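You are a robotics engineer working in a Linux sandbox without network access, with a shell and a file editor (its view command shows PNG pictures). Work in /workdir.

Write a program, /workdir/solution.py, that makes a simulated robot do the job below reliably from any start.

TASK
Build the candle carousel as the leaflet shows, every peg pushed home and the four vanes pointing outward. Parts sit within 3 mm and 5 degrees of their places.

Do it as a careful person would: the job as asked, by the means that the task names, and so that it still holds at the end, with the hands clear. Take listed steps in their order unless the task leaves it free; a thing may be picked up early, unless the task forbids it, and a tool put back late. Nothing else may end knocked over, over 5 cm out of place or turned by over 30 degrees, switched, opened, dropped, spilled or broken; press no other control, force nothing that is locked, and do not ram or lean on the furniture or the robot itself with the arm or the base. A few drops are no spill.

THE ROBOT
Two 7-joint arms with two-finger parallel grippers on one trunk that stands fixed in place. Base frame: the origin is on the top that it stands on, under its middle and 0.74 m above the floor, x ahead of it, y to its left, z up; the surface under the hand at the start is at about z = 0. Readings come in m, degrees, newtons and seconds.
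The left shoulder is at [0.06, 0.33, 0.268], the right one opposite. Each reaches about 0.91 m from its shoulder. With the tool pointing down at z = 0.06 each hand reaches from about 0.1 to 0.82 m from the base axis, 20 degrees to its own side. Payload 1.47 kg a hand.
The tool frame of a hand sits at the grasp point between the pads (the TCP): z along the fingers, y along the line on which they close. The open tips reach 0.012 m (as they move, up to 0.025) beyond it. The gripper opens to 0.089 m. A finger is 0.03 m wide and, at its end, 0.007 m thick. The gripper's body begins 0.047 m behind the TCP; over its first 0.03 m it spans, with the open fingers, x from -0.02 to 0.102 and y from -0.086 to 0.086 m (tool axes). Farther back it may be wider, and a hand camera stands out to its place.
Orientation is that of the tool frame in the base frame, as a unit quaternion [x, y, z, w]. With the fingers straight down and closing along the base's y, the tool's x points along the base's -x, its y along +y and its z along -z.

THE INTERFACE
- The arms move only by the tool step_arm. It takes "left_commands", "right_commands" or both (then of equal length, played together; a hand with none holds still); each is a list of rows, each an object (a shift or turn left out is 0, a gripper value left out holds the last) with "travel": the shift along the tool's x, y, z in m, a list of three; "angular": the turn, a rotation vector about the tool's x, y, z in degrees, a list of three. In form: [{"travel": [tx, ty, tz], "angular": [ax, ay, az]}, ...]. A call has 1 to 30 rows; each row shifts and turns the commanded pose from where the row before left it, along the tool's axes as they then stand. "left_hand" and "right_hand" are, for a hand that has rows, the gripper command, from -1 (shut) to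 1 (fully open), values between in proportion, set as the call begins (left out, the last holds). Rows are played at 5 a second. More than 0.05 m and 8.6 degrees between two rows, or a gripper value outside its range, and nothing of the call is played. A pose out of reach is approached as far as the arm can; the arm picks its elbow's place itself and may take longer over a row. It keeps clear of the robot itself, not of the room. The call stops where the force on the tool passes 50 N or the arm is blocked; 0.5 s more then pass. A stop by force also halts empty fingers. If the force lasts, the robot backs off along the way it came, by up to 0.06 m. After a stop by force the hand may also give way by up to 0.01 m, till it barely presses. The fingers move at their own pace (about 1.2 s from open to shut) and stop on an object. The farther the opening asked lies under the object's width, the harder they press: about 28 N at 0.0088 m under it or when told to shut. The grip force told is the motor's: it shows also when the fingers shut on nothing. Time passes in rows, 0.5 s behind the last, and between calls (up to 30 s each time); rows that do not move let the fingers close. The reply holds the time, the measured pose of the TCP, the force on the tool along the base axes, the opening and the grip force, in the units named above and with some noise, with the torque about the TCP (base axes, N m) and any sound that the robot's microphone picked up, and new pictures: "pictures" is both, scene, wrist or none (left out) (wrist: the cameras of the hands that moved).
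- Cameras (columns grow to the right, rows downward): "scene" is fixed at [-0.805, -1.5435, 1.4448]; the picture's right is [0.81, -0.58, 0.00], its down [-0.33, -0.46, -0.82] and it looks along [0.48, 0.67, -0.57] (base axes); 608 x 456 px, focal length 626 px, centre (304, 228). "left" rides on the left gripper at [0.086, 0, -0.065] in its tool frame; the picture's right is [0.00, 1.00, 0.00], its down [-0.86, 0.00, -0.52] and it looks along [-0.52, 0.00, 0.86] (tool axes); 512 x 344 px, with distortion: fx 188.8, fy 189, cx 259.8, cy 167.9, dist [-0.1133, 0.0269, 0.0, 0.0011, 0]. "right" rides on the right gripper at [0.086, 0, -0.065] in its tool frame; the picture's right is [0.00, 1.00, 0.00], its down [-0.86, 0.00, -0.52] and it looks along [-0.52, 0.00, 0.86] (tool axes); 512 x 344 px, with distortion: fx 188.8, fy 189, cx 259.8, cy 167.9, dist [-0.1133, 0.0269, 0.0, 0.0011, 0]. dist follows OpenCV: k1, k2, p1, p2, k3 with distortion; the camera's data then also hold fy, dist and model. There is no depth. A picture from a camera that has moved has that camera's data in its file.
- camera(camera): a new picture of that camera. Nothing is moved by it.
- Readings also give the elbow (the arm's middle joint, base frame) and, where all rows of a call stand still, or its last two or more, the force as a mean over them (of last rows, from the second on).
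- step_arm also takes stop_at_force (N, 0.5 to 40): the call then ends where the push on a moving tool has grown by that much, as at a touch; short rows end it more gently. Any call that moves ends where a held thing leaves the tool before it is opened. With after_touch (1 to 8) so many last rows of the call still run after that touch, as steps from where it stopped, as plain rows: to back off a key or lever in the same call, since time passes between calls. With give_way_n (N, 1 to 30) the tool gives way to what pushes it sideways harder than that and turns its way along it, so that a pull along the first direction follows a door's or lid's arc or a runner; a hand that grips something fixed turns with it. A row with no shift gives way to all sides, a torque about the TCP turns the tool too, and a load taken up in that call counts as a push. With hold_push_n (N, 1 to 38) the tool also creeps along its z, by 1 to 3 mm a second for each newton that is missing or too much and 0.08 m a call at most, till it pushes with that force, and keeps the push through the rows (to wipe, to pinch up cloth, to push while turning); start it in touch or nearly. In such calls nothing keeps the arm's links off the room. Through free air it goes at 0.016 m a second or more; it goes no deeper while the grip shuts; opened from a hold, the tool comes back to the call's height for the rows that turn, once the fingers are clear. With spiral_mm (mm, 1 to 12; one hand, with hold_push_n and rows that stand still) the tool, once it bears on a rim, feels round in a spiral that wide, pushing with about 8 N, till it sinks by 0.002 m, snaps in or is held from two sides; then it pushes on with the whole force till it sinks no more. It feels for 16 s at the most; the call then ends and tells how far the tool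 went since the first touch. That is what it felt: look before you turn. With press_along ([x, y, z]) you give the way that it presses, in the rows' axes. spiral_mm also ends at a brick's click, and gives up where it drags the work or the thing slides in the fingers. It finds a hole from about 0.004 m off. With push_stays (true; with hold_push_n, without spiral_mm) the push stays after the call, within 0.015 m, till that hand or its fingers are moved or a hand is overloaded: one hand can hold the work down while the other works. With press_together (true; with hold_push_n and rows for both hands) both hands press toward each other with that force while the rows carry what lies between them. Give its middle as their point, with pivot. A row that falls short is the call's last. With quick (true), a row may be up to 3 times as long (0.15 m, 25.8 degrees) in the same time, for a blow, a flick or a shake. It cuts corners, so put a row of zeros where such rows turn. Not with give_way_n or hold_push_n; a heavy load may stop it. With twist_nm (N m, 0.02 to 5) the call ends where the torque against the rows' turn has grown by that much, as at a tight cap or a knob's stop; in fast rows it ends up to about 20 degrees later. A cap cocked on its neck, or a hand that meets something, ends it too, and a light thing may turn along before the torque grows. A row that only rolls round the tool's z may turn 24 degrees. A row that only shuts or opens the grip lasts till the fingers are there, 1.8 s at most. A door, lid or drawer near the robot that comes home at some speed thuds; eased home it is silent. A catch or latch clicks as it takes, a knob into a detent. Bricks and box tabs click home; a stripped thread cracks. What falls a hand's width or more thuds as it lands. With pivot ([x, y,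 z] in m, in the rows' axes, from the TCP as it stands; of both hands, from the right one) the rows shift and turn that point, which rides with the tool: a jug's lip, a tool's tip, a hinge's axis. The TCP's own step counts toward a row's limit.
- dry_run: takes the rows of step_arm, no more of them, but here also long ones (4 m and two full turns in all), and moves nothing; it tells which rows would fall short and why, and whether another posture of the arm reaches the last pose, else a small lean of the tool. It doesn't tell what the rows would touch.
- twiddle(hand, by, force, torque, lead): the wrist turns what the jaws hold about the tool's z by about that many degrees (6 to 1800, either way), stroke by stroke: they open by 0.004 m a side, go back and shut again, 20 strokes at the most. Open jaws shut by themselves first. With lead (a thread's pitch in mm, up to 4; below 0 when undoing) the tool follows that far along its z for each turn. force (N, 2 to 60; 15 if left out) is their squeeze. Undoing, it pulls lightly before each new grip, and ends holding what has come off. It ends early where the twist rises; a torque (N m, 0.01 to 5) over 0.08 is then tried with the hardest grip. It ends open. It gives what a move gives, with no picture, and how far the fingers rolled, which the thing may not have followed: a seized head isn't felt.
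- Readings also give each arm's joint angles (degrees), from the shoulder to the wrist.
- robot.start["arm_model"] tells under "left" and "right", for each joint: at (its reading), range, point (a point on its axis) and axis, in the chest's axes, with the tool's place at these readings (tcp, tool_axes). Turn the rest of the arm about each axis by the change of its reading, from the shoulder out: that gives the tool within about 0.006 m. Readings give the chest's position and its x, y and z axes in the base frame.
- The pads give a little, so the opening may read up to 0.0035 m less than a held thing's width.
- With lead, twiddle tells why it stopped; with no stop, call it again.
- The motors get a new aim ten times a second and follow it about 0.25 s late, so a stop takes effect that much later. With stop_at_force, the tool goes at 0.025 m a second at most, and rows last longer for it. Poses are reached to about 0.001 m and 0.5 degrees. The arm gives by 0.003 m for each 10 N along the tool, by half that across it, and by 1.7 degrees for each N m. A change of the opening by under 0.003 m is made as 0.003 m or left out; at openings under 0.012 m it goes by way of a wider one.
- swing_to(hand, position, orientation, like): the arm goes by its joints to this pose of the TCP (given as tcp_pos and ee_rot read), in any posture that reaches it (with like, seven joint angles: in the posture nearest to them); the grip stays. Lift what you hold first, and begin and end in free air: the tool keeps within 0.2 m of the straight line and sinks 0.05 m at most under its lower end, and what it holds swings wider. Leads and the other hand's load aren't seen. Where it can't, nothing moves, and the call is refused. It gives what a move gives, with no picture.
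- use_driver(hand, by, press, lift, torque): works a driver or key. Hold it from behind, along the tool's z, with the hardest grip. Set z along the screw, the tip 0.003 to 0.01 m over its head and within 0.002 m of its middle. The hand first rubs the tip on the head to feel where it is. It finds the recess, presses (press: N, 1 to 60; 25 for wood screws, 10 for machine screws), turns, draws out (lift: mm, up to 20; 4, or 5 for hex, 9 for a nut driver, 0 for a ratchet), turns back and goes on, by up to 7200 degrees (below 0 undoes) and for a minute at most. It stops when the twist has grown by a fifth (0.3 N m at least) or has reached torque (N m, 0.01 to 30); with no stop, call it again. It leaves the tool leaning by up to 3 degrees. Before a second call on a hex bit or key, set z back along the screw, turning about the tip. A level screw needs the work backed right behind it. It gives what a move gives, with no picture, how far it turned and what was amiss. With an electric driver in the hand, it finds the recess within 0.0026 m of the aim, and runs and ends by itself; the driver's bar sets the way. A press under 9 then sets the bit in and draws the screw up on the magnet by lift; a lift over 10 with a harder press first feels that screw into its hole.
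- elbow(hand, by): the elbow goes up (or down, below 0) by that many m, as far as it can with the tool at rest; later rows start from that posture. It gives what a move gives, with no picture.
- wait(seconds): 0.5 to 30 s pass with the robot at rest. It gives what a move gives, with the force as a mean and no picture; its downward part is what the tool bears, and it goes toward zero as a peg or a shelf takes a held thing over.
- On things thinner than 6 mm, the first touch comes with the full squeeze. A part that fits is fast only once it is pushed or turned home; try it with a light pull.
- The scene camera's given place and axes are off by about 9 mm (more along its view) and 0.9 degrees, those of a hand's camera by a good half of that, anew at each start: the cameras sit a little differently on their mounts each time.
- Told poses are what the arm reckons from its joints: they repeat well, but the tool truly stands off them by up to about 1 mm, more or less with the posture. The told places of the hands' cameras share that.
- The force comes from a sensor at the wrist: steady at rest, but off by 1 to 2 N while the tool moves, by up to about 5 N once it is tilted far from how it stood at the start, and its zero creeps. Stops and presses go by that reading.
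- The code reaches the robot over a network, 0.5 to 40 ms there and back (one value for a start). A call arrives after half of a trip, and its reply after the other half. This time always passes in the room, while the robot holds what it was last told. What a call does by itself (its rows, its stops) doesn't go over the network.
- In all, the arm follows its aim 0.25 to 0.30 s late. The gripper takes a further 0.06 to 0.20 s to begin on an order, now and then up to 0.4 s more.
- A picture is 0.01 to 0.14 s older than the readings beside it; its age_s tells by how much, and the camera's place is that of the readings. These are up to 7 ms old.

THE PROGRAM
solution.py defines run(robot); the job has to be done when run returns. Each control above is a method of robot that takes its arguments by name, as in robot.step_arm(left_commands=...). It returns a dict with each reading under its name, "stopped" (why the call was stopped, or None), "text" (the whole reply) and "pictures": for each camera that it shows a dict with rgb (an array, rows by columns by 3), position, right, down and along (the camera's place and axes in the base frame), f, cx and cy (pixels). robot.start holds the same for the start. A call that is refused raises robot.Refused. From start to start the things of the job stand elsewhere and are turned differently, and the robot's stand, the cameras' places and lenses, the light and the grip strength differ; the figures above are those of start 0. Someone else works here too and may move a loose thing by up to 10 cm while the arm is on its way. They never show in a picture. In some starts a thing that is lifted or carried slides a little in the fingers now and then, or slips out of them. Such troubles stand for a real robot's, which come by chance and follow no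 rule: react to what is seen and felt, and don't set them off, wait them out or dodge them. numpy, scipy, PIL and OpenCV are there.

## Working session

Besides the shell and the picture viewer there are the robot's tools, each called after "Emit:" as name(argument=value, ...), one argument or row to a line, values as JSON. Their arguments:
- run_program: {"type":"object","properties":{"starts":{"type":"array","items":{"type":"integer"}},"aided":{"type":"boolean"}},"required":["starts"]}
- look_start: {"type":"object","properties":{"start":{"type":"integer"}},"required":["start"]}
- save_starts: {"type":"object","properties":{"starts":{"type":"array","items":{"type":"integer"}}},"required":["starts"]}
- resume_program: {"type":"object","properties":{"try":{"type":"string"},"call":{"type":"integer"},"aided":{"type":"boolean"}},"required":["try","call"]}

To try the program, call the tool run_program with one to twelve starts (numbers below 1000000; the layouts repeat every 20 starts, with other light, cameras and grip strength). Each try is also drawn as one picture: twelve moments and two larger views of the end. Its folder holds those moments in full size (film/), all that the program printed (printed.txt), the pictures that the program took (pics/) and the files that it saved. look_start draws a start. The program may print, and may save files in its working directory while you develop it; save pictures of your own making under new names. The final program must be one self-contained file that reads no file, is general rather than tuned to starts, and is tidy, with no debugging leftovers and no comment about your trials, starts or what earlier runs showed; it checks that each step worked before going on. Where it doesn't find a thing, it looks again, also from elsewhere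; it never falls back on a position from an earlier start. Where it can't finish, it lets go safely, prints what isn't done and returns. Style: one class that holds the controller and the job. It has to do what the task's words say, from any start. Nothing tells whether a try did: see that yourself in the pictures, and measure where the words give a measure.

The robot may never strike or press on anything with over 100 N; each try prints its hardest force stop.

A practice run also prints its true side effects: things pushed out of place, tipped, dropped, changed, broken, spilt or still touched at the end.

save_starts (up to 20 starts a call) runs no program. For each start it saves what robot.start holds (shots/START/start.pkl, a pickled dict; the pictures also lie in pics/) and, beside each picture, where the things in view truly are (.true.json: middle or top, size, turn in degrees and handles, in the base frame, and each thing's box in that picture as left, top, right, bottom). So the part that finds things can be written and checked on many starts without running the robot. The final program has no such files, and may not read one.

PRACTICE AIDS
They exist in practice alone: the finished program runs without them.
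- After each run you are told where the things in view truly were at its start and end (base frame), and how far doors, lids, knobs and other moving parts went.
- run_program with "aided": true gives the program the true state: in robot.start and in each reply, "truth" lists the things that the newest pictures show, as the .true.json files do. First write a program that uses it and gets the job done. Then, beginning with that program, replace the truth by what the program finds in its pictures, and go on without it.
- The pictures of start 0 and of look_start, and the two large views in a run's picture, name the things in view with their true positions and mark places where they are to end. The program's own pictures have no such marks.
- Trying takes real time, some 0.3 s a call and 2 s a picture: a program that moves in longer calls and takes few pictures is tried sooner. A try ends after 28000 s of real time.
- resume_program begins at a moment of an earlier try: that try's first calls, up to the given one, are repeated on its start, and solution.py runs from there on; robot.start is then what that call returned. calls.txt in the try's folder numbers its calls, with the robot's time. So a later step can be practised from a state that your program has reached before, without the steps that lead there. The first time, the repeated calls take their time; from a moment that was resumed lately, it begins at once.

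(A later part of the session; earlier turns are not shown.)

```bash
cd /workdir; cat src/f_plan.py; sed -n 1,330p src/g_job.py
```

```text
# ------------------------------------------------------------------ planning

BACK = 60.0
WRIST_LENGTH = 270.0


def bearings(hand, poses):
    """For tool poses: their tilt vectors, the yaw at which the wrist is centred, and the wrist's turn from there."""
    along = poses[:, :3, 2]
    tilts = unit(np.cross(-Z, along)) * np.degrees(np.arccos(np.clip(-along[:, 2:], -1, 1)))
    level = Rotation.from_rotvec(-tilts, degrees=True).apply(poses[:, :3, 0])
    centre = heading((poses[:, :3, 3] - WRIST_LENGTH * along - hand.shoulder).T) + 180 - 9 * hand.side
    return tilts, centre, wrap(heading(-level.T) - centre)


def strain(hand, poses):
    """How awkward tool poses are for an arm: tilted, at the end of the wrist's turn, too near or too far."""
    tilts, _, twist = bearings(hand, poses)
    reach = np.linalg.norm((poses[:, :3, 3] - WRIST_LENGTH * poses[:, :3, 2] - hand.shoulder)[:, :2], axis=1)
    return (np.linalg.norm(tilts, axis=1) / 20) ** 2 + (np.abs(twist) / 150) ** 2 + (np.maximum(np.abs(twist) - 135, 0) / 8) ** 2 \
        + (np.maximum(210 - reach, 0) / 18) ** 2 + (np.maximum(reach - 420, 0) / 70) ** 2


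def line(start, goal, pitch, angle):
    """Poses along the straight way to a goal, at most a pitch and an angle apart."""
    count = int(max(apart(start, goal) / (pitch, angle))) + 1
    twist = to_twist(inverse(start) @ goal)
    return [start @ from_twist(twist * (k + 1) / count) for k in range(count)]


def sweep(hand, start, goal, pitch, angle):
    """Like line, from the hand's present attitude, but turning the way round that the wrist can."""
    tilts, centre, twist = bearings(hand, np.array([start, goal]))
    if min(abs(twist[0]), abs(hand.roll)) > 125 and twist[0] * hand.roll * hand.side < 0:
        twist[0] -= 360 * np.sign(twist[0])
    a, b = np.c_[[start[:3, 3], goal[:3, 3]], tilts, centre + twist]
    count = int(max(np.linalg.norm((b - a)[:3]) / pitch, (np.linalg.norm((b - a)[3:6]) + abs(b[6] - a[6])) / angle)) + 1
    return [from_twist(way[:6]) @ turn("z", way[6]) @ DOWN for way in np.linspace(a, b, count + 1)[1:]]


def backed(pose, distance=BACK):
    return pose @ shift(z=-distance)


def withdrawal(pose):
    return [backed(pose, distance) for distance in (0, 12, 26, 42, BACK)]


def room(obstacles, poses, points):
    """Least distance between obstacles and points that ride through poses."""
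    spots = np.vstack([carry(pose, points) for pose in poses])
    low, high = spots.min(0) - 30, spots.max(0) + 30
    least = 30.0
    for shape, pose in obstacles:
        middle = carry(pose, shape.middle)
        if np.linalg.norm(middle - middle.clip(low, high)) < shape.radius:
            least = min(least, clearance(shape, pose, spots).min())
    return least


def crowding(obstacles, poses, opening, least=0.8):
    """Cost of the hand's nearness to obstacles at poses, or None where it would touch them."""
    tips, body = hand_points(opening)
    gap = room(obstacles, poses, tips)
    space = room(obstacles, poses, body) if gap > least else 0
    return 8 * np.exp(-gap / 2.5) + 12 * np.exp((4 - space) / 6) if space > 4 else None


def grasp_cost(obstacles, shape, pose, option):
    """Cost of closing on a part at option.pose, or None where there is no room; sets option.opening."""
    width = option.grasp.width
    if room([(shape, pose)], [option.pose], hand_points(width + 3)[0]) < 1 or crowding(obstacles, [option.pose], width) is None:
        return None
    for extra, cost in ((18, 0), (12, 2), (8, 5)):
        option.opening = max(width + extra, 13)
        way = withdrawal(option.pose)
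        crowded = crowding(obstacles, way, option.opening)
        if crowded is not None and crowding([(shape, pose)], way, option.opening) is not None:
            return cost + crowded
    return None


def grasp_options(thing, grasps, floor=-np.inf):
    """All tool poses for grasps of a thing, but those that take the hand under a floor level."""
    pose = thing.pose
    if thing.kind.folds == ROUND:
        pose = pose @ turn("z", heading(pose[2, :3] if 20 < lean(pose) < 160 else pose[0, :3]))
    for grasp in grasps:
        poses = pose @ thing.kind.symmetries @ grasp.pose
        lowest = (poses[:, 2, :3] @ hand_corners(grasp.width + 8).T).min(1) + poses[:, 2, 3]
        yield grasp, poses[lowest > floor]


def cheapest(options, *tests, patience=4000):
    """The option of least cost.  Each test adds to an option's cost or rules it out, and is run only when needed."""
    heap = [(option.cost, k, 0) for k, option in enumerate(options)]
    heapq.heapify(heap)
    while heap and patience > 0:
        cost, k, passed = heapq.heappop(heap)
        if passed == len(tests):
            options[k].cost = cost
            return options[k]
        extra = tests[passed](options[k])
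        patience -= 10 ** passed
        if extra is not None:
            heapq.heappush(heap, (cost + extra, k, passed + 1))
    return None


# ------------------------------------------------------------------ the job

Setback = RuntimeError
MOST_SETBACKS = 25
# Camera places (x, y to the hand's own side) and yaws from which the whole board is seen.
SURVEY = [(230, 170, 0), (300, 0, 90), (330, 200, 180), (330, 230, 270)]
SECOND_SURVEY = [(200, 60, 45), (300, 150, 135), (380, 100, 215), (230, 260, 290)]


class CarouselBuilder:
    """Controls the two arms and builds the carousel."""

    def __init__(self, robot):
        self.robot = robot
        self.hands = [Record(name=name, side=side, shoulder=np.array([60, 330 * side, 268]), mount=MOUNT,
                             offset=np.eye(4), load=None, grasp=None, calibrated=False)
                      for name, side in (("left", 1), ("right", -1))]
        self.things = []
        self.surveys = self.setbacks = 0
        self.random = np.random.default_rng(0)
        self.note(robot.start)

    # -------------------------------------------------------------- moving

    def note(self, reply):
        for hand in self.hands:
            if hand.name + "_tcp_pos" in reply:
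                hand.told = shift(*1000 * np.array(reply[hand.name + "_tcp_pos"]))
                hand.told[:3, :3] = Rotation.from_quat(reply[hand.name + "_ee_rot"]).as_matrix()
                hand.pose = hand.told @ hand.offset
                hand.force = np.array(reply.get(hand.name + "_mean force", reply[hand.name + "_ft_force"]), float)
                hand.opening = 1000 * reply[hand.name + "_gripper_width"]
                hand.roll = reply[hand.name + "_joint angles"][6]

    def other(self, hand):
        return self.hands[hand is self.hands[0]]

    @staticmethod
    def rows(hand, poses):
        told = [hand.told] + [pose @ inverse(hand.offset) for pose in poses]
        twists = [to_twist(inverse(a) @ b) for a, b in zip(told, told[1:])]
        return [{"travel": (twist[:3] / 1000).tolist(), "angular": twist[3:].tolist()} for twist in twists]

    def play(self, hand, poses, rest=1, **options):
        """Takes the tool through poses and lets it rest for some rows."""
        rows = self.rows(hand, poses) + [{"travel": [0, 0, 0]}] * rest
        for first in range(0, len(rows), 30):
            reply = self.robot.step_arm(**{hand.name + "_commands": rows[first:first + 30]}, **options)
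            self.note(reply)
            if reply["stopped"]:
                raise Setback(f"the {hand.name} hand was stopped: {reply['stopped']}")
        if hand.load and hand.opening < hand.grasp.width / 2 - 1:
            raise Setback(f"the {hand.load.kind.name} has left the fingers")
        return reply

    def follow(self, hand, poses, **options):
        self.play(hand, poses, **options)
        if (apart(hand.pose, poses[-1]) > (8, 4)).any():
            raise Setback(f"the {hand.name} hand fell short of its aim")

    def glide(self, hand, goal, pitch=20, **options):
        self.follow(hand, line(hand.pose, goal, pitch, 6), **options)

    def settle(self, hand, goal, tip=np.zeros(3)):
        """Brings the tool to a pose as exactly as the arm can, above all a point that rides with it.

        The arm moves by whole millimetres, so a point close under the tool is aimed more finely by tilting.
        """
        if (apart(hand.pose, goal) > (2, 0.6)).any():
            self.glide(hand, goal, 10, rest=2)
        for _ in range(7):
            miss, lever = carry(goal, tip) - carry(hand.pose, tip), hand.pose[:3, :3] @ tip
            if max(np.hypot(*miss[:2]), abs(miss[2])) > 0.7:
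                step = shift(*0.7 * miss) @ hand.pose
            elif np.hypot(*miss[:2]) > 0.22 and -70 < lever[2] < -20:
                tilt = np.degrees(np.cross(Z, miss) / lever[2])
                step = hand.pose @ turn(tilt @ hand.pose[:3, :3], 0.7)
            else:
                break
            self.play(hand, [step], rest=2)

    def grip(self, hand, opening):
        self.play(hand, [], **{hand.name + "_hand": float(np.clip(2 * opening / WIDE_OPEN - 1, -1, 1))})

    def other_hand_things(self, hand):
        """The other hand and its load, as things that stand in the room."""
        other = self.other(hand)
        solids = hand_solids(other.opening, BODY) + ([(other.load.model, other.load.pose)] if other.load else [])
        return [Record(model=shape, pose=other.pose @ pose, held=False) for shape, pose in solids]

    def obstacles(self, hand=None, but=None):
        """What a hand has to keep clear of; without a hand, what stands on the table."""
        things = self.things + (self.other_hand_things(hand) if hand else [])
        return [(STAND, np.eye(4))] + [(BEYOND, board.pose) for board in self.all("board")] + \
               [(thing.model, thing.pose) for thing in things if thing is not but]

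    def route(self, hand, goal, obstacles, opening, load=None):
        """Legs up, across and down to a goal, at the lowest height that clears everything; or None."""
        points = np.vstack(hand_points(round(opening)) + ((carry(load.pose, load.model.points[::4]),) if load else ()))
        for height in np.arange(max(hand.pose[2, 3], goal[2, 3], 0 if load else 250), 480, 25):
            start, end = (shift(z=height - pose[2, 3]) @ pose for pose in (hand.pose, goal))
            if room(obstacles, [start] + sweep(hand, start, end, 20, 10), points) > 18:
                return (start, end, goal) if room(obstacles, line(end, goal, 15, 10), points) > 0.8 else None
        return None

    def reaches(self, hand, corners, *more, alone=False):
        """Whether the arm can follow a route and go on through more poses; alone, if the other arm made way."""
        if corners is None:
            return False
        poses = [corners[0], *sweep(hand, *corners[:2], 200, 35), corners[2], *more]
        text = self.robot.dry_run(**{hand.name + "_commands": self.rows(hand, poses)})["text"]
        return "every row is in reach" in text or alone and "the other arm" in text

    def travel(self, hand, goal):
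        corners = self.route(hand, goal, self.obstacles(hand), hand.opening, hand.load)
        if corners is None:
            raise Setback(f"the {hand.name} hand has no free way")
        start, end, goal = corners
        if apart(hand.pose, start)[0] > 3:
            self.glide(hand, start, 30)
        self.follow(hand, sweep(hand, hand.pose, end, 36 if hand.load else 46, 8))
        if apart(hand.pose, goal)[0] > 1:
            self.glide(hand, goal, 30)

    def park(self, hand):
        goal = shift(230, 440 * hand.side, 390) @ turn("z", 130 * hand.side) @ DOWN
        if apart(hand.pose, goal)[0] > 20:
            self.travel(hand, goal)

    # -------------------------------------------------------------- looking

    def look(self, hand):
        """A picture from a hand's camera.  Its told place also tells the tool's pose better than the joints do."""
        picture = self.play(hand, [], pictures="wrist")["pictures"][hand.name]
        camera = shift(*1000 * np.array(picture["position"]))
        camera[:3, :3] = np.array([picture["right"], picture["down"], picture["along"]]).T
        hand.pose = rigid(camera) @ inverse(MOUNT)
        hand.offset = inverse(hand.told) @ hand.pose
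        lens = (picture["f"], picture["fy"], picture["cx"], picture["cy"], *picture["dist"])
        return make_view(picture["rgb"], lens, hand.pose, hand, hand.opening)

    def look_open(self, hand):
        """A picture with the fingers out of the way, where there is room for that."""
        if crowding(self.obstacles(hand), [hand.pose], WIDE_OPEN, 6) is not None:
            self.grip(hand, WIDE_OPEN)
        return self.look(hand)

    def all(self, name):
        return [thing for thing in self.things if thing.kind.name == name]

    def survey(self):
        """Looks over the whole board with the free hands and brings every thing's pose up to date."""
        views = []
        for hand in self.hands:
            if not hand.load:
                self.park(self.other(hand))
                for x, y, yaw in (SURVEY, SECOND_SURVEY)[self.surveys % 2]:
                    camera = shift(x, y * hand.side, 355) @ turn("z", yaw * hand.side) @ turn("y", 15) @ DOWN
                    self.travel(hand, camera @ shift(*-MOUNT[:3, 3]))
                    views.append(self.look_open(hand) if hand.opening < 80 else self.look(hand))
        self.surveys += 1
        self.find_board_and_base(views)
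        self.find_parts(views)

    def find_board_and_base(self, views):
        """Finds the two large things and calibrates the cameras on them."""
        parts = [thing for thing in self.things if thing.kind.name in ORDER]
        mounts = [free_mount(hand) for hand in self.hands if not hand.calibrated]
        kind = KINDS["board"]
        for pose in [board.pose for board in self.all("board")] + sum(guesses(views, [], kind, (320, 0), 130), [])[:3]:
            board = make_thing(kind, pose)
            for slot in mounts:
                slot.holder.mount = MOUNT
            fit(views, [board] + parts, [free(board, kind.spread)] + mounts, (14, 10, 7, 5, 3, 2) if mounts else (7, 4, 2))
            if board.score > 0.5:
                break
        else:
            raise Setback("the board is not in sight")
        former, kind = self.all("base"), KINDS["base"]
        base = former and try_pose(views, [board] + parts, kind, former[0].pose)
        if not convincing(base):
            base = search(views, [board], kind, board.pose[:3, 3], np.array([200, 350]))
        if not convincing(base):
            raise Setback("the base is not in sight")
        if former:
            base.pose = min((base.pose @ half for half in turns("z", 0, 180)), key=lambda pose: apart(pose, former[0].pose)[1])
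        for part in parts:
            if part.home:
                part.pose = base.pose @ inverse(former[0].pose) @ part.pose
        self.things = [board, base] + parts
        fit(views, self.things, [free(board, board.kind.spread), free(base, kind.spread, riders=self.mounted())]
            + mounts + [free_view(view) for view in views], (3, 2, 1.5))
        base.surveyed = base.pose
        for hand in self.hands:
            hand.calibrated = True

    def find_parts(self, views):
        """Keeps the parts that are where they were, and looks for the rest: in their seats and racks, then everywhere."""
        for thing in self.things[2:]:
            others = [other for other in self.things if other is not thing]
            some = best_views(views, others, thing, 4)
            again = try_pose(some, others, thing.kind, thing.pose, (4, 2.5, 1.5), NEAR)
            if convincing(again):
                thing.pose = again.pose
            elif again.shown > 25 or not thing.home:
                self.things = others
        board = self.things[0]
        for kind in (KINDS[name] for name in ("candle", "vane", "spindle", "pillar")):
            for pose in [board.pose @ rack for rack in kind.racks] + [seat.pose for seat in self.free_seats(kind)]:
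                if self.missing(kind):
                    some = best_views(views, self.things, make_thing(kind, pose), 4)
                    self.admit(try_pose(some, self.things, kind, pose, (3, 2, 1.5), (1, 1, 1, 2, 2, 3)))
        for kind in (KINDS[name] for name in ("hub", "yoke", "spindle", "vane", "pillar", "candle")):
            while self.missing(kind) and self.admit(search(
                    views, self.things, kind, board.pose[:3, 3] - (80, 0, 0), np.array([240, 420]))):
                pass
        for thing in self.things[2:]:
            thing.home = self.is_seated(thing)

    def missing(self, kind):
        held = [hand for hand in self.hands if hand.load and hand.load.kind is kind]
        return len(self.all(kind.name)) + len(held) < kind.count

    def admit(self, thing):
        """Adds a find to the things if the pictures bear it out and nothing else is in its place."""
        if not convincing(thing):
            return False
        middle = carry(thing.pose, thing.model.middle)
        if any(np.linalg.norm(carry(twin.pose, twin.model.middle) - middle) < 6 for twin in self.all(thing.kind.name)):
            return False
        self.things.append(thing)
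        return True

    def sight_load(self, hand, view):
        """Measures how a part sits in the fingers: as it was gripped, unless it is seen to have slid down or swung."""
        load, site = hand.load, carry(hand.gripped, hand.site)
        downward = turn("y", heading(-hand.pose[2, 2::-2]))

        def attempt(pose, slide=0, swing=0, spread=(0.8, 0.5, 6, 1, 6, 1), reaches=(7, 4, 2.5, 1.5)):
            moved = shift(*site + slide * downward[:3, 2]) @ turn("y", swing) @ shift(*-site) @ pose
            trial = make_thing(load.kind, moved, True)
            fit([view], self.things + [trial], [free(trial, spread, site, hand.gripped, axes=downward)], reaches)
            weigh([view], self.things, trial)
            return trial

        def worth(trial):
            return trial.score * min(trial.colour, 0.75)

        steady = attempt(hand.gripped, spread=(0.5, 0.3, 0.7, 0.4, 0.5, 0.5), reaches=(3, 2, 1.5))
        best = attempt(hand.gripped)
        if not convincing(best):
            best = max((attempt(hand.gripped, slide, swing) for slide in (0, 15) for swing in (-45, -22, 0, 22, 45)), key=worth)
        for _ in range(4):
            rival = max((attempt(best.pose, *move) for move in ((-6, 0), (7, 0), (0, -10), (0, 10))), key=worth)
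            if worth(rival) < worth(best) + 0.025:
                break
            best = rival
        if convincing(steady) and worth(steady) > worth(best) - 0.06:
            load.pose = steady.pose
        elif convincing(best):
            load.pose = hand.gripped = best.pose
        else:
            raise Setback(f"the {load.kind.name} is not seen in the fingers")

    def sight_carousel(self, view, extra=()):
        """Measures where the base, the spindle and the rotor stand for one picture."""
        base, scene, mounted = self.things[1], self.things + list(extra), self.mounted()
        tower = [(thing, inverse(base.pose) @ thing.pose) for thing in mounted if thing.kind.name != "candle"]
        fit([view], scene, [free(base, (4, 4, 1, 0.3, 0.3, 2), prior=base.surveyed, riders=self.mounted("candle"))],
            (6, 4, 2.5, 1.5))
        if base.shown > 60 and base.score < 0.4:
            raise Setback("the base is not where it was")
        for thing, place in tower:
            thing.pose = base.pose @ place
        for spindle in self.mounted("spindle"):
            self.sight_seated(view, scene, spindle)
        for hub in self.mounted("hub"):
            seat = self.nearest_seat(hub.kind, hub.pose)
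            fit([view], scene, [free(hub, hub.kind.play, prior=seat.pose, riders=self.mounted("vane"))], (8, 5, 3, 2, 1.5))

    def sight_seated(self, view, scene, thing):
        seat = self.nearest_seat(thing.kind, thing.pose)
        fit([view], scene, [free(thing, thing.kind.play, seat.foot, seat.pose)], (8, 5, 3, 2, 1.5))

    # -------------------------------------------------------------- seats

    def mounted(self, *names):
        return [thing for thing in self.things if thing.home and thing.kind.name in (names or ORDER)]

    def seats(self, kind):
        """A kind's seats: on the base, or on the mounted hub for vanes."""
        parents = self.mounted("hub") if kind.name == "vane" else self.all("base")
        return [Record(pose=parent.pose @ seat, foot=carry(parent.pose, seat[:3, 3])) for parent in parents for seat in kind.seats]

    def free_seats(self, kind):
        taken = [self.nearest_seat(kind, thing.pose) for thing in self.all(kind.name) if thing.home]
        return [seat for seat in self.seats(kind) if all(np.linalg.norm(seat.foot - other.foot) > 1 for other in taken)]

    def nearest_seat(self, kind, pose):
        options = [Record(pose=seat.pose @ symmetry, foot=seat.foot) for seat in self.seats(kind) for symmetry in kind.symmetries]
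        return min(options, key=lambda seat: np.linalg.norm((seat.pose - pose) * (30, 30, 30, 1)), default=None)

    def is_seated(self, thing):
        seat = self.nearest_seat(thing.kind, thing.pose)
        if seat is None:
            return False
        error = to_twist(shift(*-seat.foot) @ thing.pose @ inverse(seat.pose) @ shift(*seat.foot))
        return np.hypot(*error[:2]) < 3 and abs(error[2]) < 2.5 and lean(inverse(seat.pose) @ thing.pose) < 8

    def undone(self):
        """The steps that are still open, in the leaflet's order."""
        return [name for name in ORDER if sum(thing.home for thing in self.all(name)) < KINDS[name].count]

    # -------------------------------------------------------------- planning

    def whim(self):
        """A little chance in the costs after setbacks, so that a new try differs from the last."""
        return self.random.random() * min(self.setbacks, 6)

    def plan_seating(self, hand, load, grasp, but=None):
        """The best tool pose for setting a held part into a free seat, or None."""
        kind, obstacles, options = load.kind, self.obstacles(but=but), []
        if not grasp.final:
            return None
        for seat in self.free_seats(kind):
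            outward = (seat.foot - self.things[1].pose[:3, 3]) * (1, 1, 0) * (kind.name != "vane")
            poses = seat.pose @ kind.symmetries @ inverse(load.pose)
            costs = strain(hand, poses) - 3 * poses[:, :3, 0] @ outward / max(np.linalg.norm(outward), 20)
```

```bash
cd /workdir; sed -n 331,900p src/g_job.py
```

```text
            options += [Record(pose=pose, cost=cost + self.whim()) for pose, cost in zip(poses, costs) if pose[2, 2] < -0.15]

        def has_room(option):
            hover = shift(z=kind.entry + kind.hover) @ option.pose
            way = withdrawal(option.pose) + line(option.pose, hover, 15, 10) + [hover @ shift(y=kind.aside)]
            return crowding(obstacles, way, grasp.width + 8, -1.5)

        def in_reach(option):
            hover = shift(z=kind.entry + kind.hover) @ option.pose
            corners = self.route(hand, hover @ shift(y=kind.aside), obstacles, grasp.width, load)
            return 0 if self.reaches(hand, corners, hover, option.pose, backed(option.pose)) else None

        return cheapest(options, has_room, in_reach, patience=250)

    def plan_taking_over(self, load, grasp, *tests):
        """The best final grasp for the other hand on a held part, with its pose in the giver's frame; or None."""
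        giver = hand_solids(grasp.width + 8, BODY)
        options = [Record(grasp=other, pose=pose, cost=other.cost + (lean(other.pose @ DOWN) / 20) ** 2
                          + (max(lean(pose) - 90, 0) / 30) ** 2 + self.whim())
                   for other, poses in grasp_options(load, [other for other in load.kind.grasps if other.final])
                   for pose in poses if lean(pose) > 60]
        return cheapest(options, lambda option: grasp_cost(giver, load.model, load.pose, option), *tests,
                        patience=300 if tests else 40)

    def plan_pick(self, kind):
        """The best hand, loose part and grasp for the next step."""
        options, onward = [], {}
        for thing in self.all(kind.name):
            floor = carry(thing.pose, thing.model.points)[:, 2].min()
            for grasp, poses in () if thing.home else grasp_options(thing, kind.grasps, floor):
                poses = poses[poses[:, 2, 2] < -0.35]
                later = (lean(grasp.pose @ DOWN) / 20) ** 2 if grasp.final else 20
                for hand in self.hands if len(poses) else ():
                    options += [Record(hand=hand, thing=thing, grasp=grasp, pose=pose, later=later,
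                                       cost=grasp.cost + later + cost + self.whim())
                                for pose, cost in zip(poses, strain(hand, poses))]

        def has_room(option):
            return grasp_cost(self.obstacles(but=option.thing), kind.model, option.thing.pose, option)

        def leads_on(option):
            key = option.hand.name, id(option.grasp)
            if key not in onward:
                load = make_thing(kind, inverse(option.grasp.pose), True)
                seating = self.plan_seating(option.hand, load, option.grasp, option.thing)
                taking = seating is None and self.plan_taking_over(load, option.grasp)
                onward[key] = seating.cost + 3 if seating else taking.cost + 20 if taking else None
            return onward[key] and max(onward[key] - option.later, 0)

        def in_reach(option):
            corners = self.route(option.hand, backed(option.pose), self.obstacles(), option.opening)
            return 0 if self.reaches(option.hand, corners, option.pose, shift(z=BACK) @ option.pose) else None

        return cheapest(options, has_room, leads_on, in_reach, patience=6000)

    def plan_meeting(self, giver, taking):
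        """The giver's pose at which both arms can hand a part over."""
        taker, options = self.other(giver), []
        across = unit(taking.pose[:3, 2] - Z) * giver.side
        frame = np.eye(4)
        frame[:3, 1] = across
        frame[:3, 2] = -unit(np.cross(across, np.cross(taking.pose[:3, 2] + Z + 0.01 * X, across)))
        frame[:3, 0] = np.cross(frame[:3, 1], frame[:3, 2])
        for x, height, yaw, spin in itertools.product((330, 400), (330, 390), (-25, 0, 25), range(-180, 180, 20)):
            pose = shift(x, 0, height) @ turn("z", yaw) @ turn("y", spin) @ inverse(frame)
            cost = strain(giver, pose[None])[0] + strain(taker, (pose @ taking.pose)[None])[0]
            options.append(Record(pose=pose, cost=cost + self.whim()))
        obstacles = self.obstacles()

        def has_room(option):
            poses = withdrawal(option.pose) + withdrawal(option.pose @ taking.pose)
            load = carry(giver.load.pose, giver.load.model.points[::4])
            return crowding(obstacles, poses, WIDE_OPEN, 20) if room(obstacles, [option.pose], load) > 20 else None

        def in_reach(option):
            meet = option.pose @ taking.pose
            corners = self.route(giver, option.pose, obstacles, giver.opening, giver.load)
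            return 0 if self.reaches(giver, corners, backed(option.pose)) and \
                self.reaches(taker, self.route(taker, backed(meet), obstacles, taking.opening), meet, alone=True) else None

        return cheapest(options, has_room, in_reach, patience=500)

    # -------------------------------------------------------------- handling

    def take(self, hand, thing, plan, others):
        """Looks at a part from close by, closes the hand on it and checks the grip."""
        hold = inverse(thing.pose) @ plan.pose
        self.grip(hand, plan.opening)
        self.travel(hand, backed(plan.pose))
        for _ in range(3):
            view = self.look_open(hand)
            seen = try_pose([view], others, thing.kind, thing.pose, (8, 5, 3, 2, 1.5), NEAR)
            twin = among_twins([view], others, seen)
            if convincing(twin) and twin.score > seen.score + 0.08 and apart(twin.pose, thing.pose)[1] > 12:
                thing.pose = twin.pose
                raise Setback(f"the {thing.kind.name} lies otherwise than it seemed")
            if not convincing(seen):
                raise Setback(f"the {thing.kind.name} is not where it was")
            thing.pose, before = seen.pose, plan.pose
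            plan.pose = thing.pose @ hold
            if (apart(before, plan.pose) < (5, 4)).all():
                break
            self.glide(hand, backed(plan.pose))
        self.grip(hand, plan.opening)
        self.glide(hand, backed(plan.pose, 20), stop_at_force=8)
        self.settle(hand, backed(plan.pose, 20))
        self.glide(hand, plan.pose, 3, stop_at_force=6)
        self.settle(hand, plan.pose)
        self.grip(hand, 0)
        if not -4 < hand.opening - plan.grasp.width < 2.5:
            found = hand.opening
            self.grip(hand, plan.opening)
            self.glide(hand, backed(hand.pose))
            raise Setback(f"the fingers closed to {found:.1f} mm on the {thing.kind.name}")
        hand.gripped = from_twist(to_twist(inverse(hand.pose) @ plan.pose) * (1, 0, 1, 0, 1, 0)) @ inverse(hold)
        hand.load, hand.grasp = make_thing(thing.kind, hand.gripped, True), plan.grasp
        hand.site = carry(hold @ inverse(plan.grasp.pose), plan.grasp.site)

    def let_go(self, hand):
        """Opens the fingers a little and draws the hand back; gives the part as it was left."""
        thing = make_thing(hand.load.kind, hand.pose @ hand.load.pose)
        hand.load = None
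        self.grip(hand, max(hand.grasp.width + 9, 13))
        self.glide(hand, backed(hand.pose), 8)
        return thing

    def pick(self, kind):
        for hand in self.hands:
            self.park(hand)
        plan = self.plan_pick(kind)
        if plan is None:
            raise Setback(f"no {kind.name} is in sight that a hand can take")
        hand, others = plan.hand, [thing for thing in self.things if thing is not plan.thing]
        self.take(hand, plan.thing, plan, others)
        self.things = others
        self.glide(hand, shift(z=20 + kind.entry * plan.thing.home) @ hand.pose, 4)
        self.glide(hand, shift(z=BACK - 20) @ hand.pose, 12)

    def hand_over(self, giver, taking):
        taker = self.other(giver)
        meeting = self.plan_meeting(giver, taking)
        if meeting is None:
            return self.set_down(giver)
        self.travel(giver, meeting.pose)
        self.sight_load(giver, self.look(giver))

        def in_reach(option):
            meet = giver.pose @ option.pose
            return 0 if self.reaches(taker, self.route(taker, backed(meet), self.obstacles(taker), option.opening), meet) else None

        taking = self.plan_taking_over(giver.load, giver.grasp, in_reach)
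        if taking is None:
            return self.set_down(giver)
        taking.pose = giver.pose @ taking.pose
        thing = make_thing(giver.load.kind, giver.pose @ giver.load.pose)
        self.take(taker, thing, taking, self.things + self.other_hand_things(taker)[:-1])
        self.let_go(giver)
        self.park(giver)

    def feed(self, hand, goal, entry, radius, to_bottom):
        """Lowers a held part by feel till it is well engaged; where it bears on a rim, pecks round in a ring."""
        lowest = carry(goal @ hand.load.pose, hand.load.model.points)
        tip = carry(inverse(goal), lowest[lowest[:, 2] < lowest[:, 2].min() + 0.7].mean(0))
        ring = sorted(np.arange(0, 360, 360 / round(10 * radius + 0.01)) if radius else (), key=lambda angle: abs(wrap(angle, 180)))
        height = entry + 1.5
        for peck in [np.zeros(3)] + [carry(turn("z", heading(goal[:3, 0]) + angle), radius * X) for angle in ring]:
            self.settle(hand, shift(*peck + height * Z) @ goal, tip)
            zero, push, side = hand.force, np.zeros(3), 0
            while height > (-4 if to_bottom else 0) and push[2] < min((1.2 if height > entry - 2 else 3) + side, 6):
                step = 1 if min(abs(height - entry), height) < 2.6 else 2
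                self.play(hand, [shift(*np.clip(0.2 * push[:2], -0.6, 0.6) * (side > 1), -step) @ hand.pose], rest=2)
                push, height = hand.force - zero, (carry(hand.pose, tip) - carry(goal, tip))[2]
                side = np.hypot(*push[:2])
            if height < min(entry - 3, 11):
                self.play(hand, [shift(z=max(push[2] - 1, 0) / 3) @ hand.pose])
                return push[2] > 2 or not to_bottom
            self.play(hand, [shift(z=2 + push[2] / 3) @ hand.pose])
            height += 2
        return False

    def seat(self, hand, plan):
        """Lines a held part up with its seat by sight, lowers it in by feel and checks that it is home."""
        load, kind = hand.load, hand.load.kind
        target, lift = plan.pose @ load.pose, shift(z=kind.entry + kind.hover)
        self.travel(hand, lift @ plan.pose @ shift(y=kind.aside))
        for radius in (0.6, 1.2, 1.9):
            for _ in range(3):
                view = self.look(hand)
                self.sight_load(hand, view)
                self.sight_carousel(view, [load])
                seat = self.nearest_seat(kind, target)
                target, goal = seat.pose, seat.pose @ inverse(load.pose)
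                if (apart(hand.pose, lift @ goal @ shift(y=kind.aside)) < (3, 1.5)).all():
                    break
                self.glide(hand, lift @ goal @ shift(y=kind.aside), 10)
            stages = [(goal, kind.entry, radius, True)]
            if kind.name in ("yoke", "hub"):
                tip = carry(self.all("spindle")[0].pose, (0, 0, 180))
                threaded = shift(*(tip - seat.foot)[:2], kind.entry - 8) @ goal
                stages = [(threaded, 8, radius, False), (goal, kind.entry - 10, radius, True)]
                self.glide(hand, shift(z=8 + kind.hover) @ threaded, 10)
            if all(self.feed(hand, *stage) for stage in stages):
                break
            self.glide(hand, shift(z=(lift @ goal - hand.pose)[2, 3]) @ hand.pose, 4)
            self.glide(hand, lift @ goal @ shift(y=kind.aside), 10)
        else:
            raise Setback(f"the {kind.name} does not go into its seat")
        thing = self.let_go(hand)
        self.things.append(thing)
        view = self.look_open(hand)
        self.sight_carousel(view)
        seat = self.nearest_seat(kind, target)
        fit([view], self.things, [free(thing, (1, 1, 5, 4, 4, 10), seat.foot, seat.pose)], (8, 5, 3, 2, 1.5))
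        weigh([view], self.things[:-1], thing)
        thing.home = convincing(thing) and self.is_seated(thing)
        if not thing.home:
            raise Setback(f"the {kind.name} is not home")
        self.sight_seated(view, self.things, thing)

    def set_down(self, hand):
        """Puts a held part on a free spot of the felt."""
        load, board, obstacles, options = hand.load, self.things[0], self.obstacles(), []
        points = np.vstack(hand_points(hand.grasp.width + 9) + (carry(load.pose, load.model.points[::4]),))
        upright = turn("z", 90) @ DOWN
        for x, y, yaw in itertools.product(range(-120, 121, 30), range(-300, 301, 30), range(0, 360, 45)):
            pose = board.pose @ shift(x, y) @ turn("z", yaw) @ upright
            pose = shift(z=FELT_LEVEL + 14 - carry(pose, points)[:, 2].min()) @ pose
            options.append(Record(pose=pose, cost=strain(hand, pose[None])[0] + (x / 60) ** 2 + (y / 200) ** 2))
        plan = cheapest(options, lambda option: 0 if room(obstacles, [option.pose], points) > 13.5 else None,
                        lambda option: 0 if self.reaches(hand, self.route(hand, option.pose, obstacles, hand.opening, load)) else None)
        if plan is None:
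            raise Setback(f"there is no room to put the {load.kind.name} down")
        self.travel(hand, plan.pose)
        self.feed(hand, shift(z=-14) @ plan.pose, 8, 0, True)
        self.let_go(hand)
        raise Setback(f"the {load.kind.name} was put down to be taken anew")

    def deliver(self, hand):
        """Takes a held part one step nearer to its seat."""
        self.park(self.other(hand))
        self.sight_load(hand, self.look(hand))
        wanted = self.undone()[:1] == [hand.load.kind.name]
        seating = wanted and self.plan_seating(hand, hand.load, hand.grasp)
        if seating:
            return self.seat(hand, seating)
        taking = wanted and self.plan_taking_over(hand.load, hand.grasp)
        return self.hand_over(hand, taking) if taking else self.set_down(hand)

    def recover(self):
        """After a setback: lifts the hands clear and finds out what they still hold."""
        for hand in self.hands:
            if hand.load and hand.opening < hand.grasp.width / 2 - 1:
                hand.load = None
            if hand.pose[2, 3] < 300:
                self.play(hand, line(hand.pose, shift(z=300 - hand.pose[2, 3]) @ hand.pose, 12, 6))

    def build(self):
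        surveyed = False
        while self.setbacks < MOST_SETBACKS:
            try:
                if not surveyed:
                    self.recover()
                    self.survey()
                    if not self.undone():
                        break
                holder = next((hand for hand in self.hands if hand.load), None)
                if holder:
                    self.deliver(holder)
                else:
                    self.pick(KINDS[self.undone()[0]])
                surveyed = bool(self.undone())
            except (Setback, self.robot.Refused) as why:
                print(f"Setback: {why}.")
                self.setbacks += 1
                surveyed = False
        for hand in self.hands:
            self.park(hand)
        print("Not done: " + ", ".join(self.undone()) + "." if self.undone() else "The carousel is built.")


def run(robot):
    CarouselBuilder(robot).build()
```

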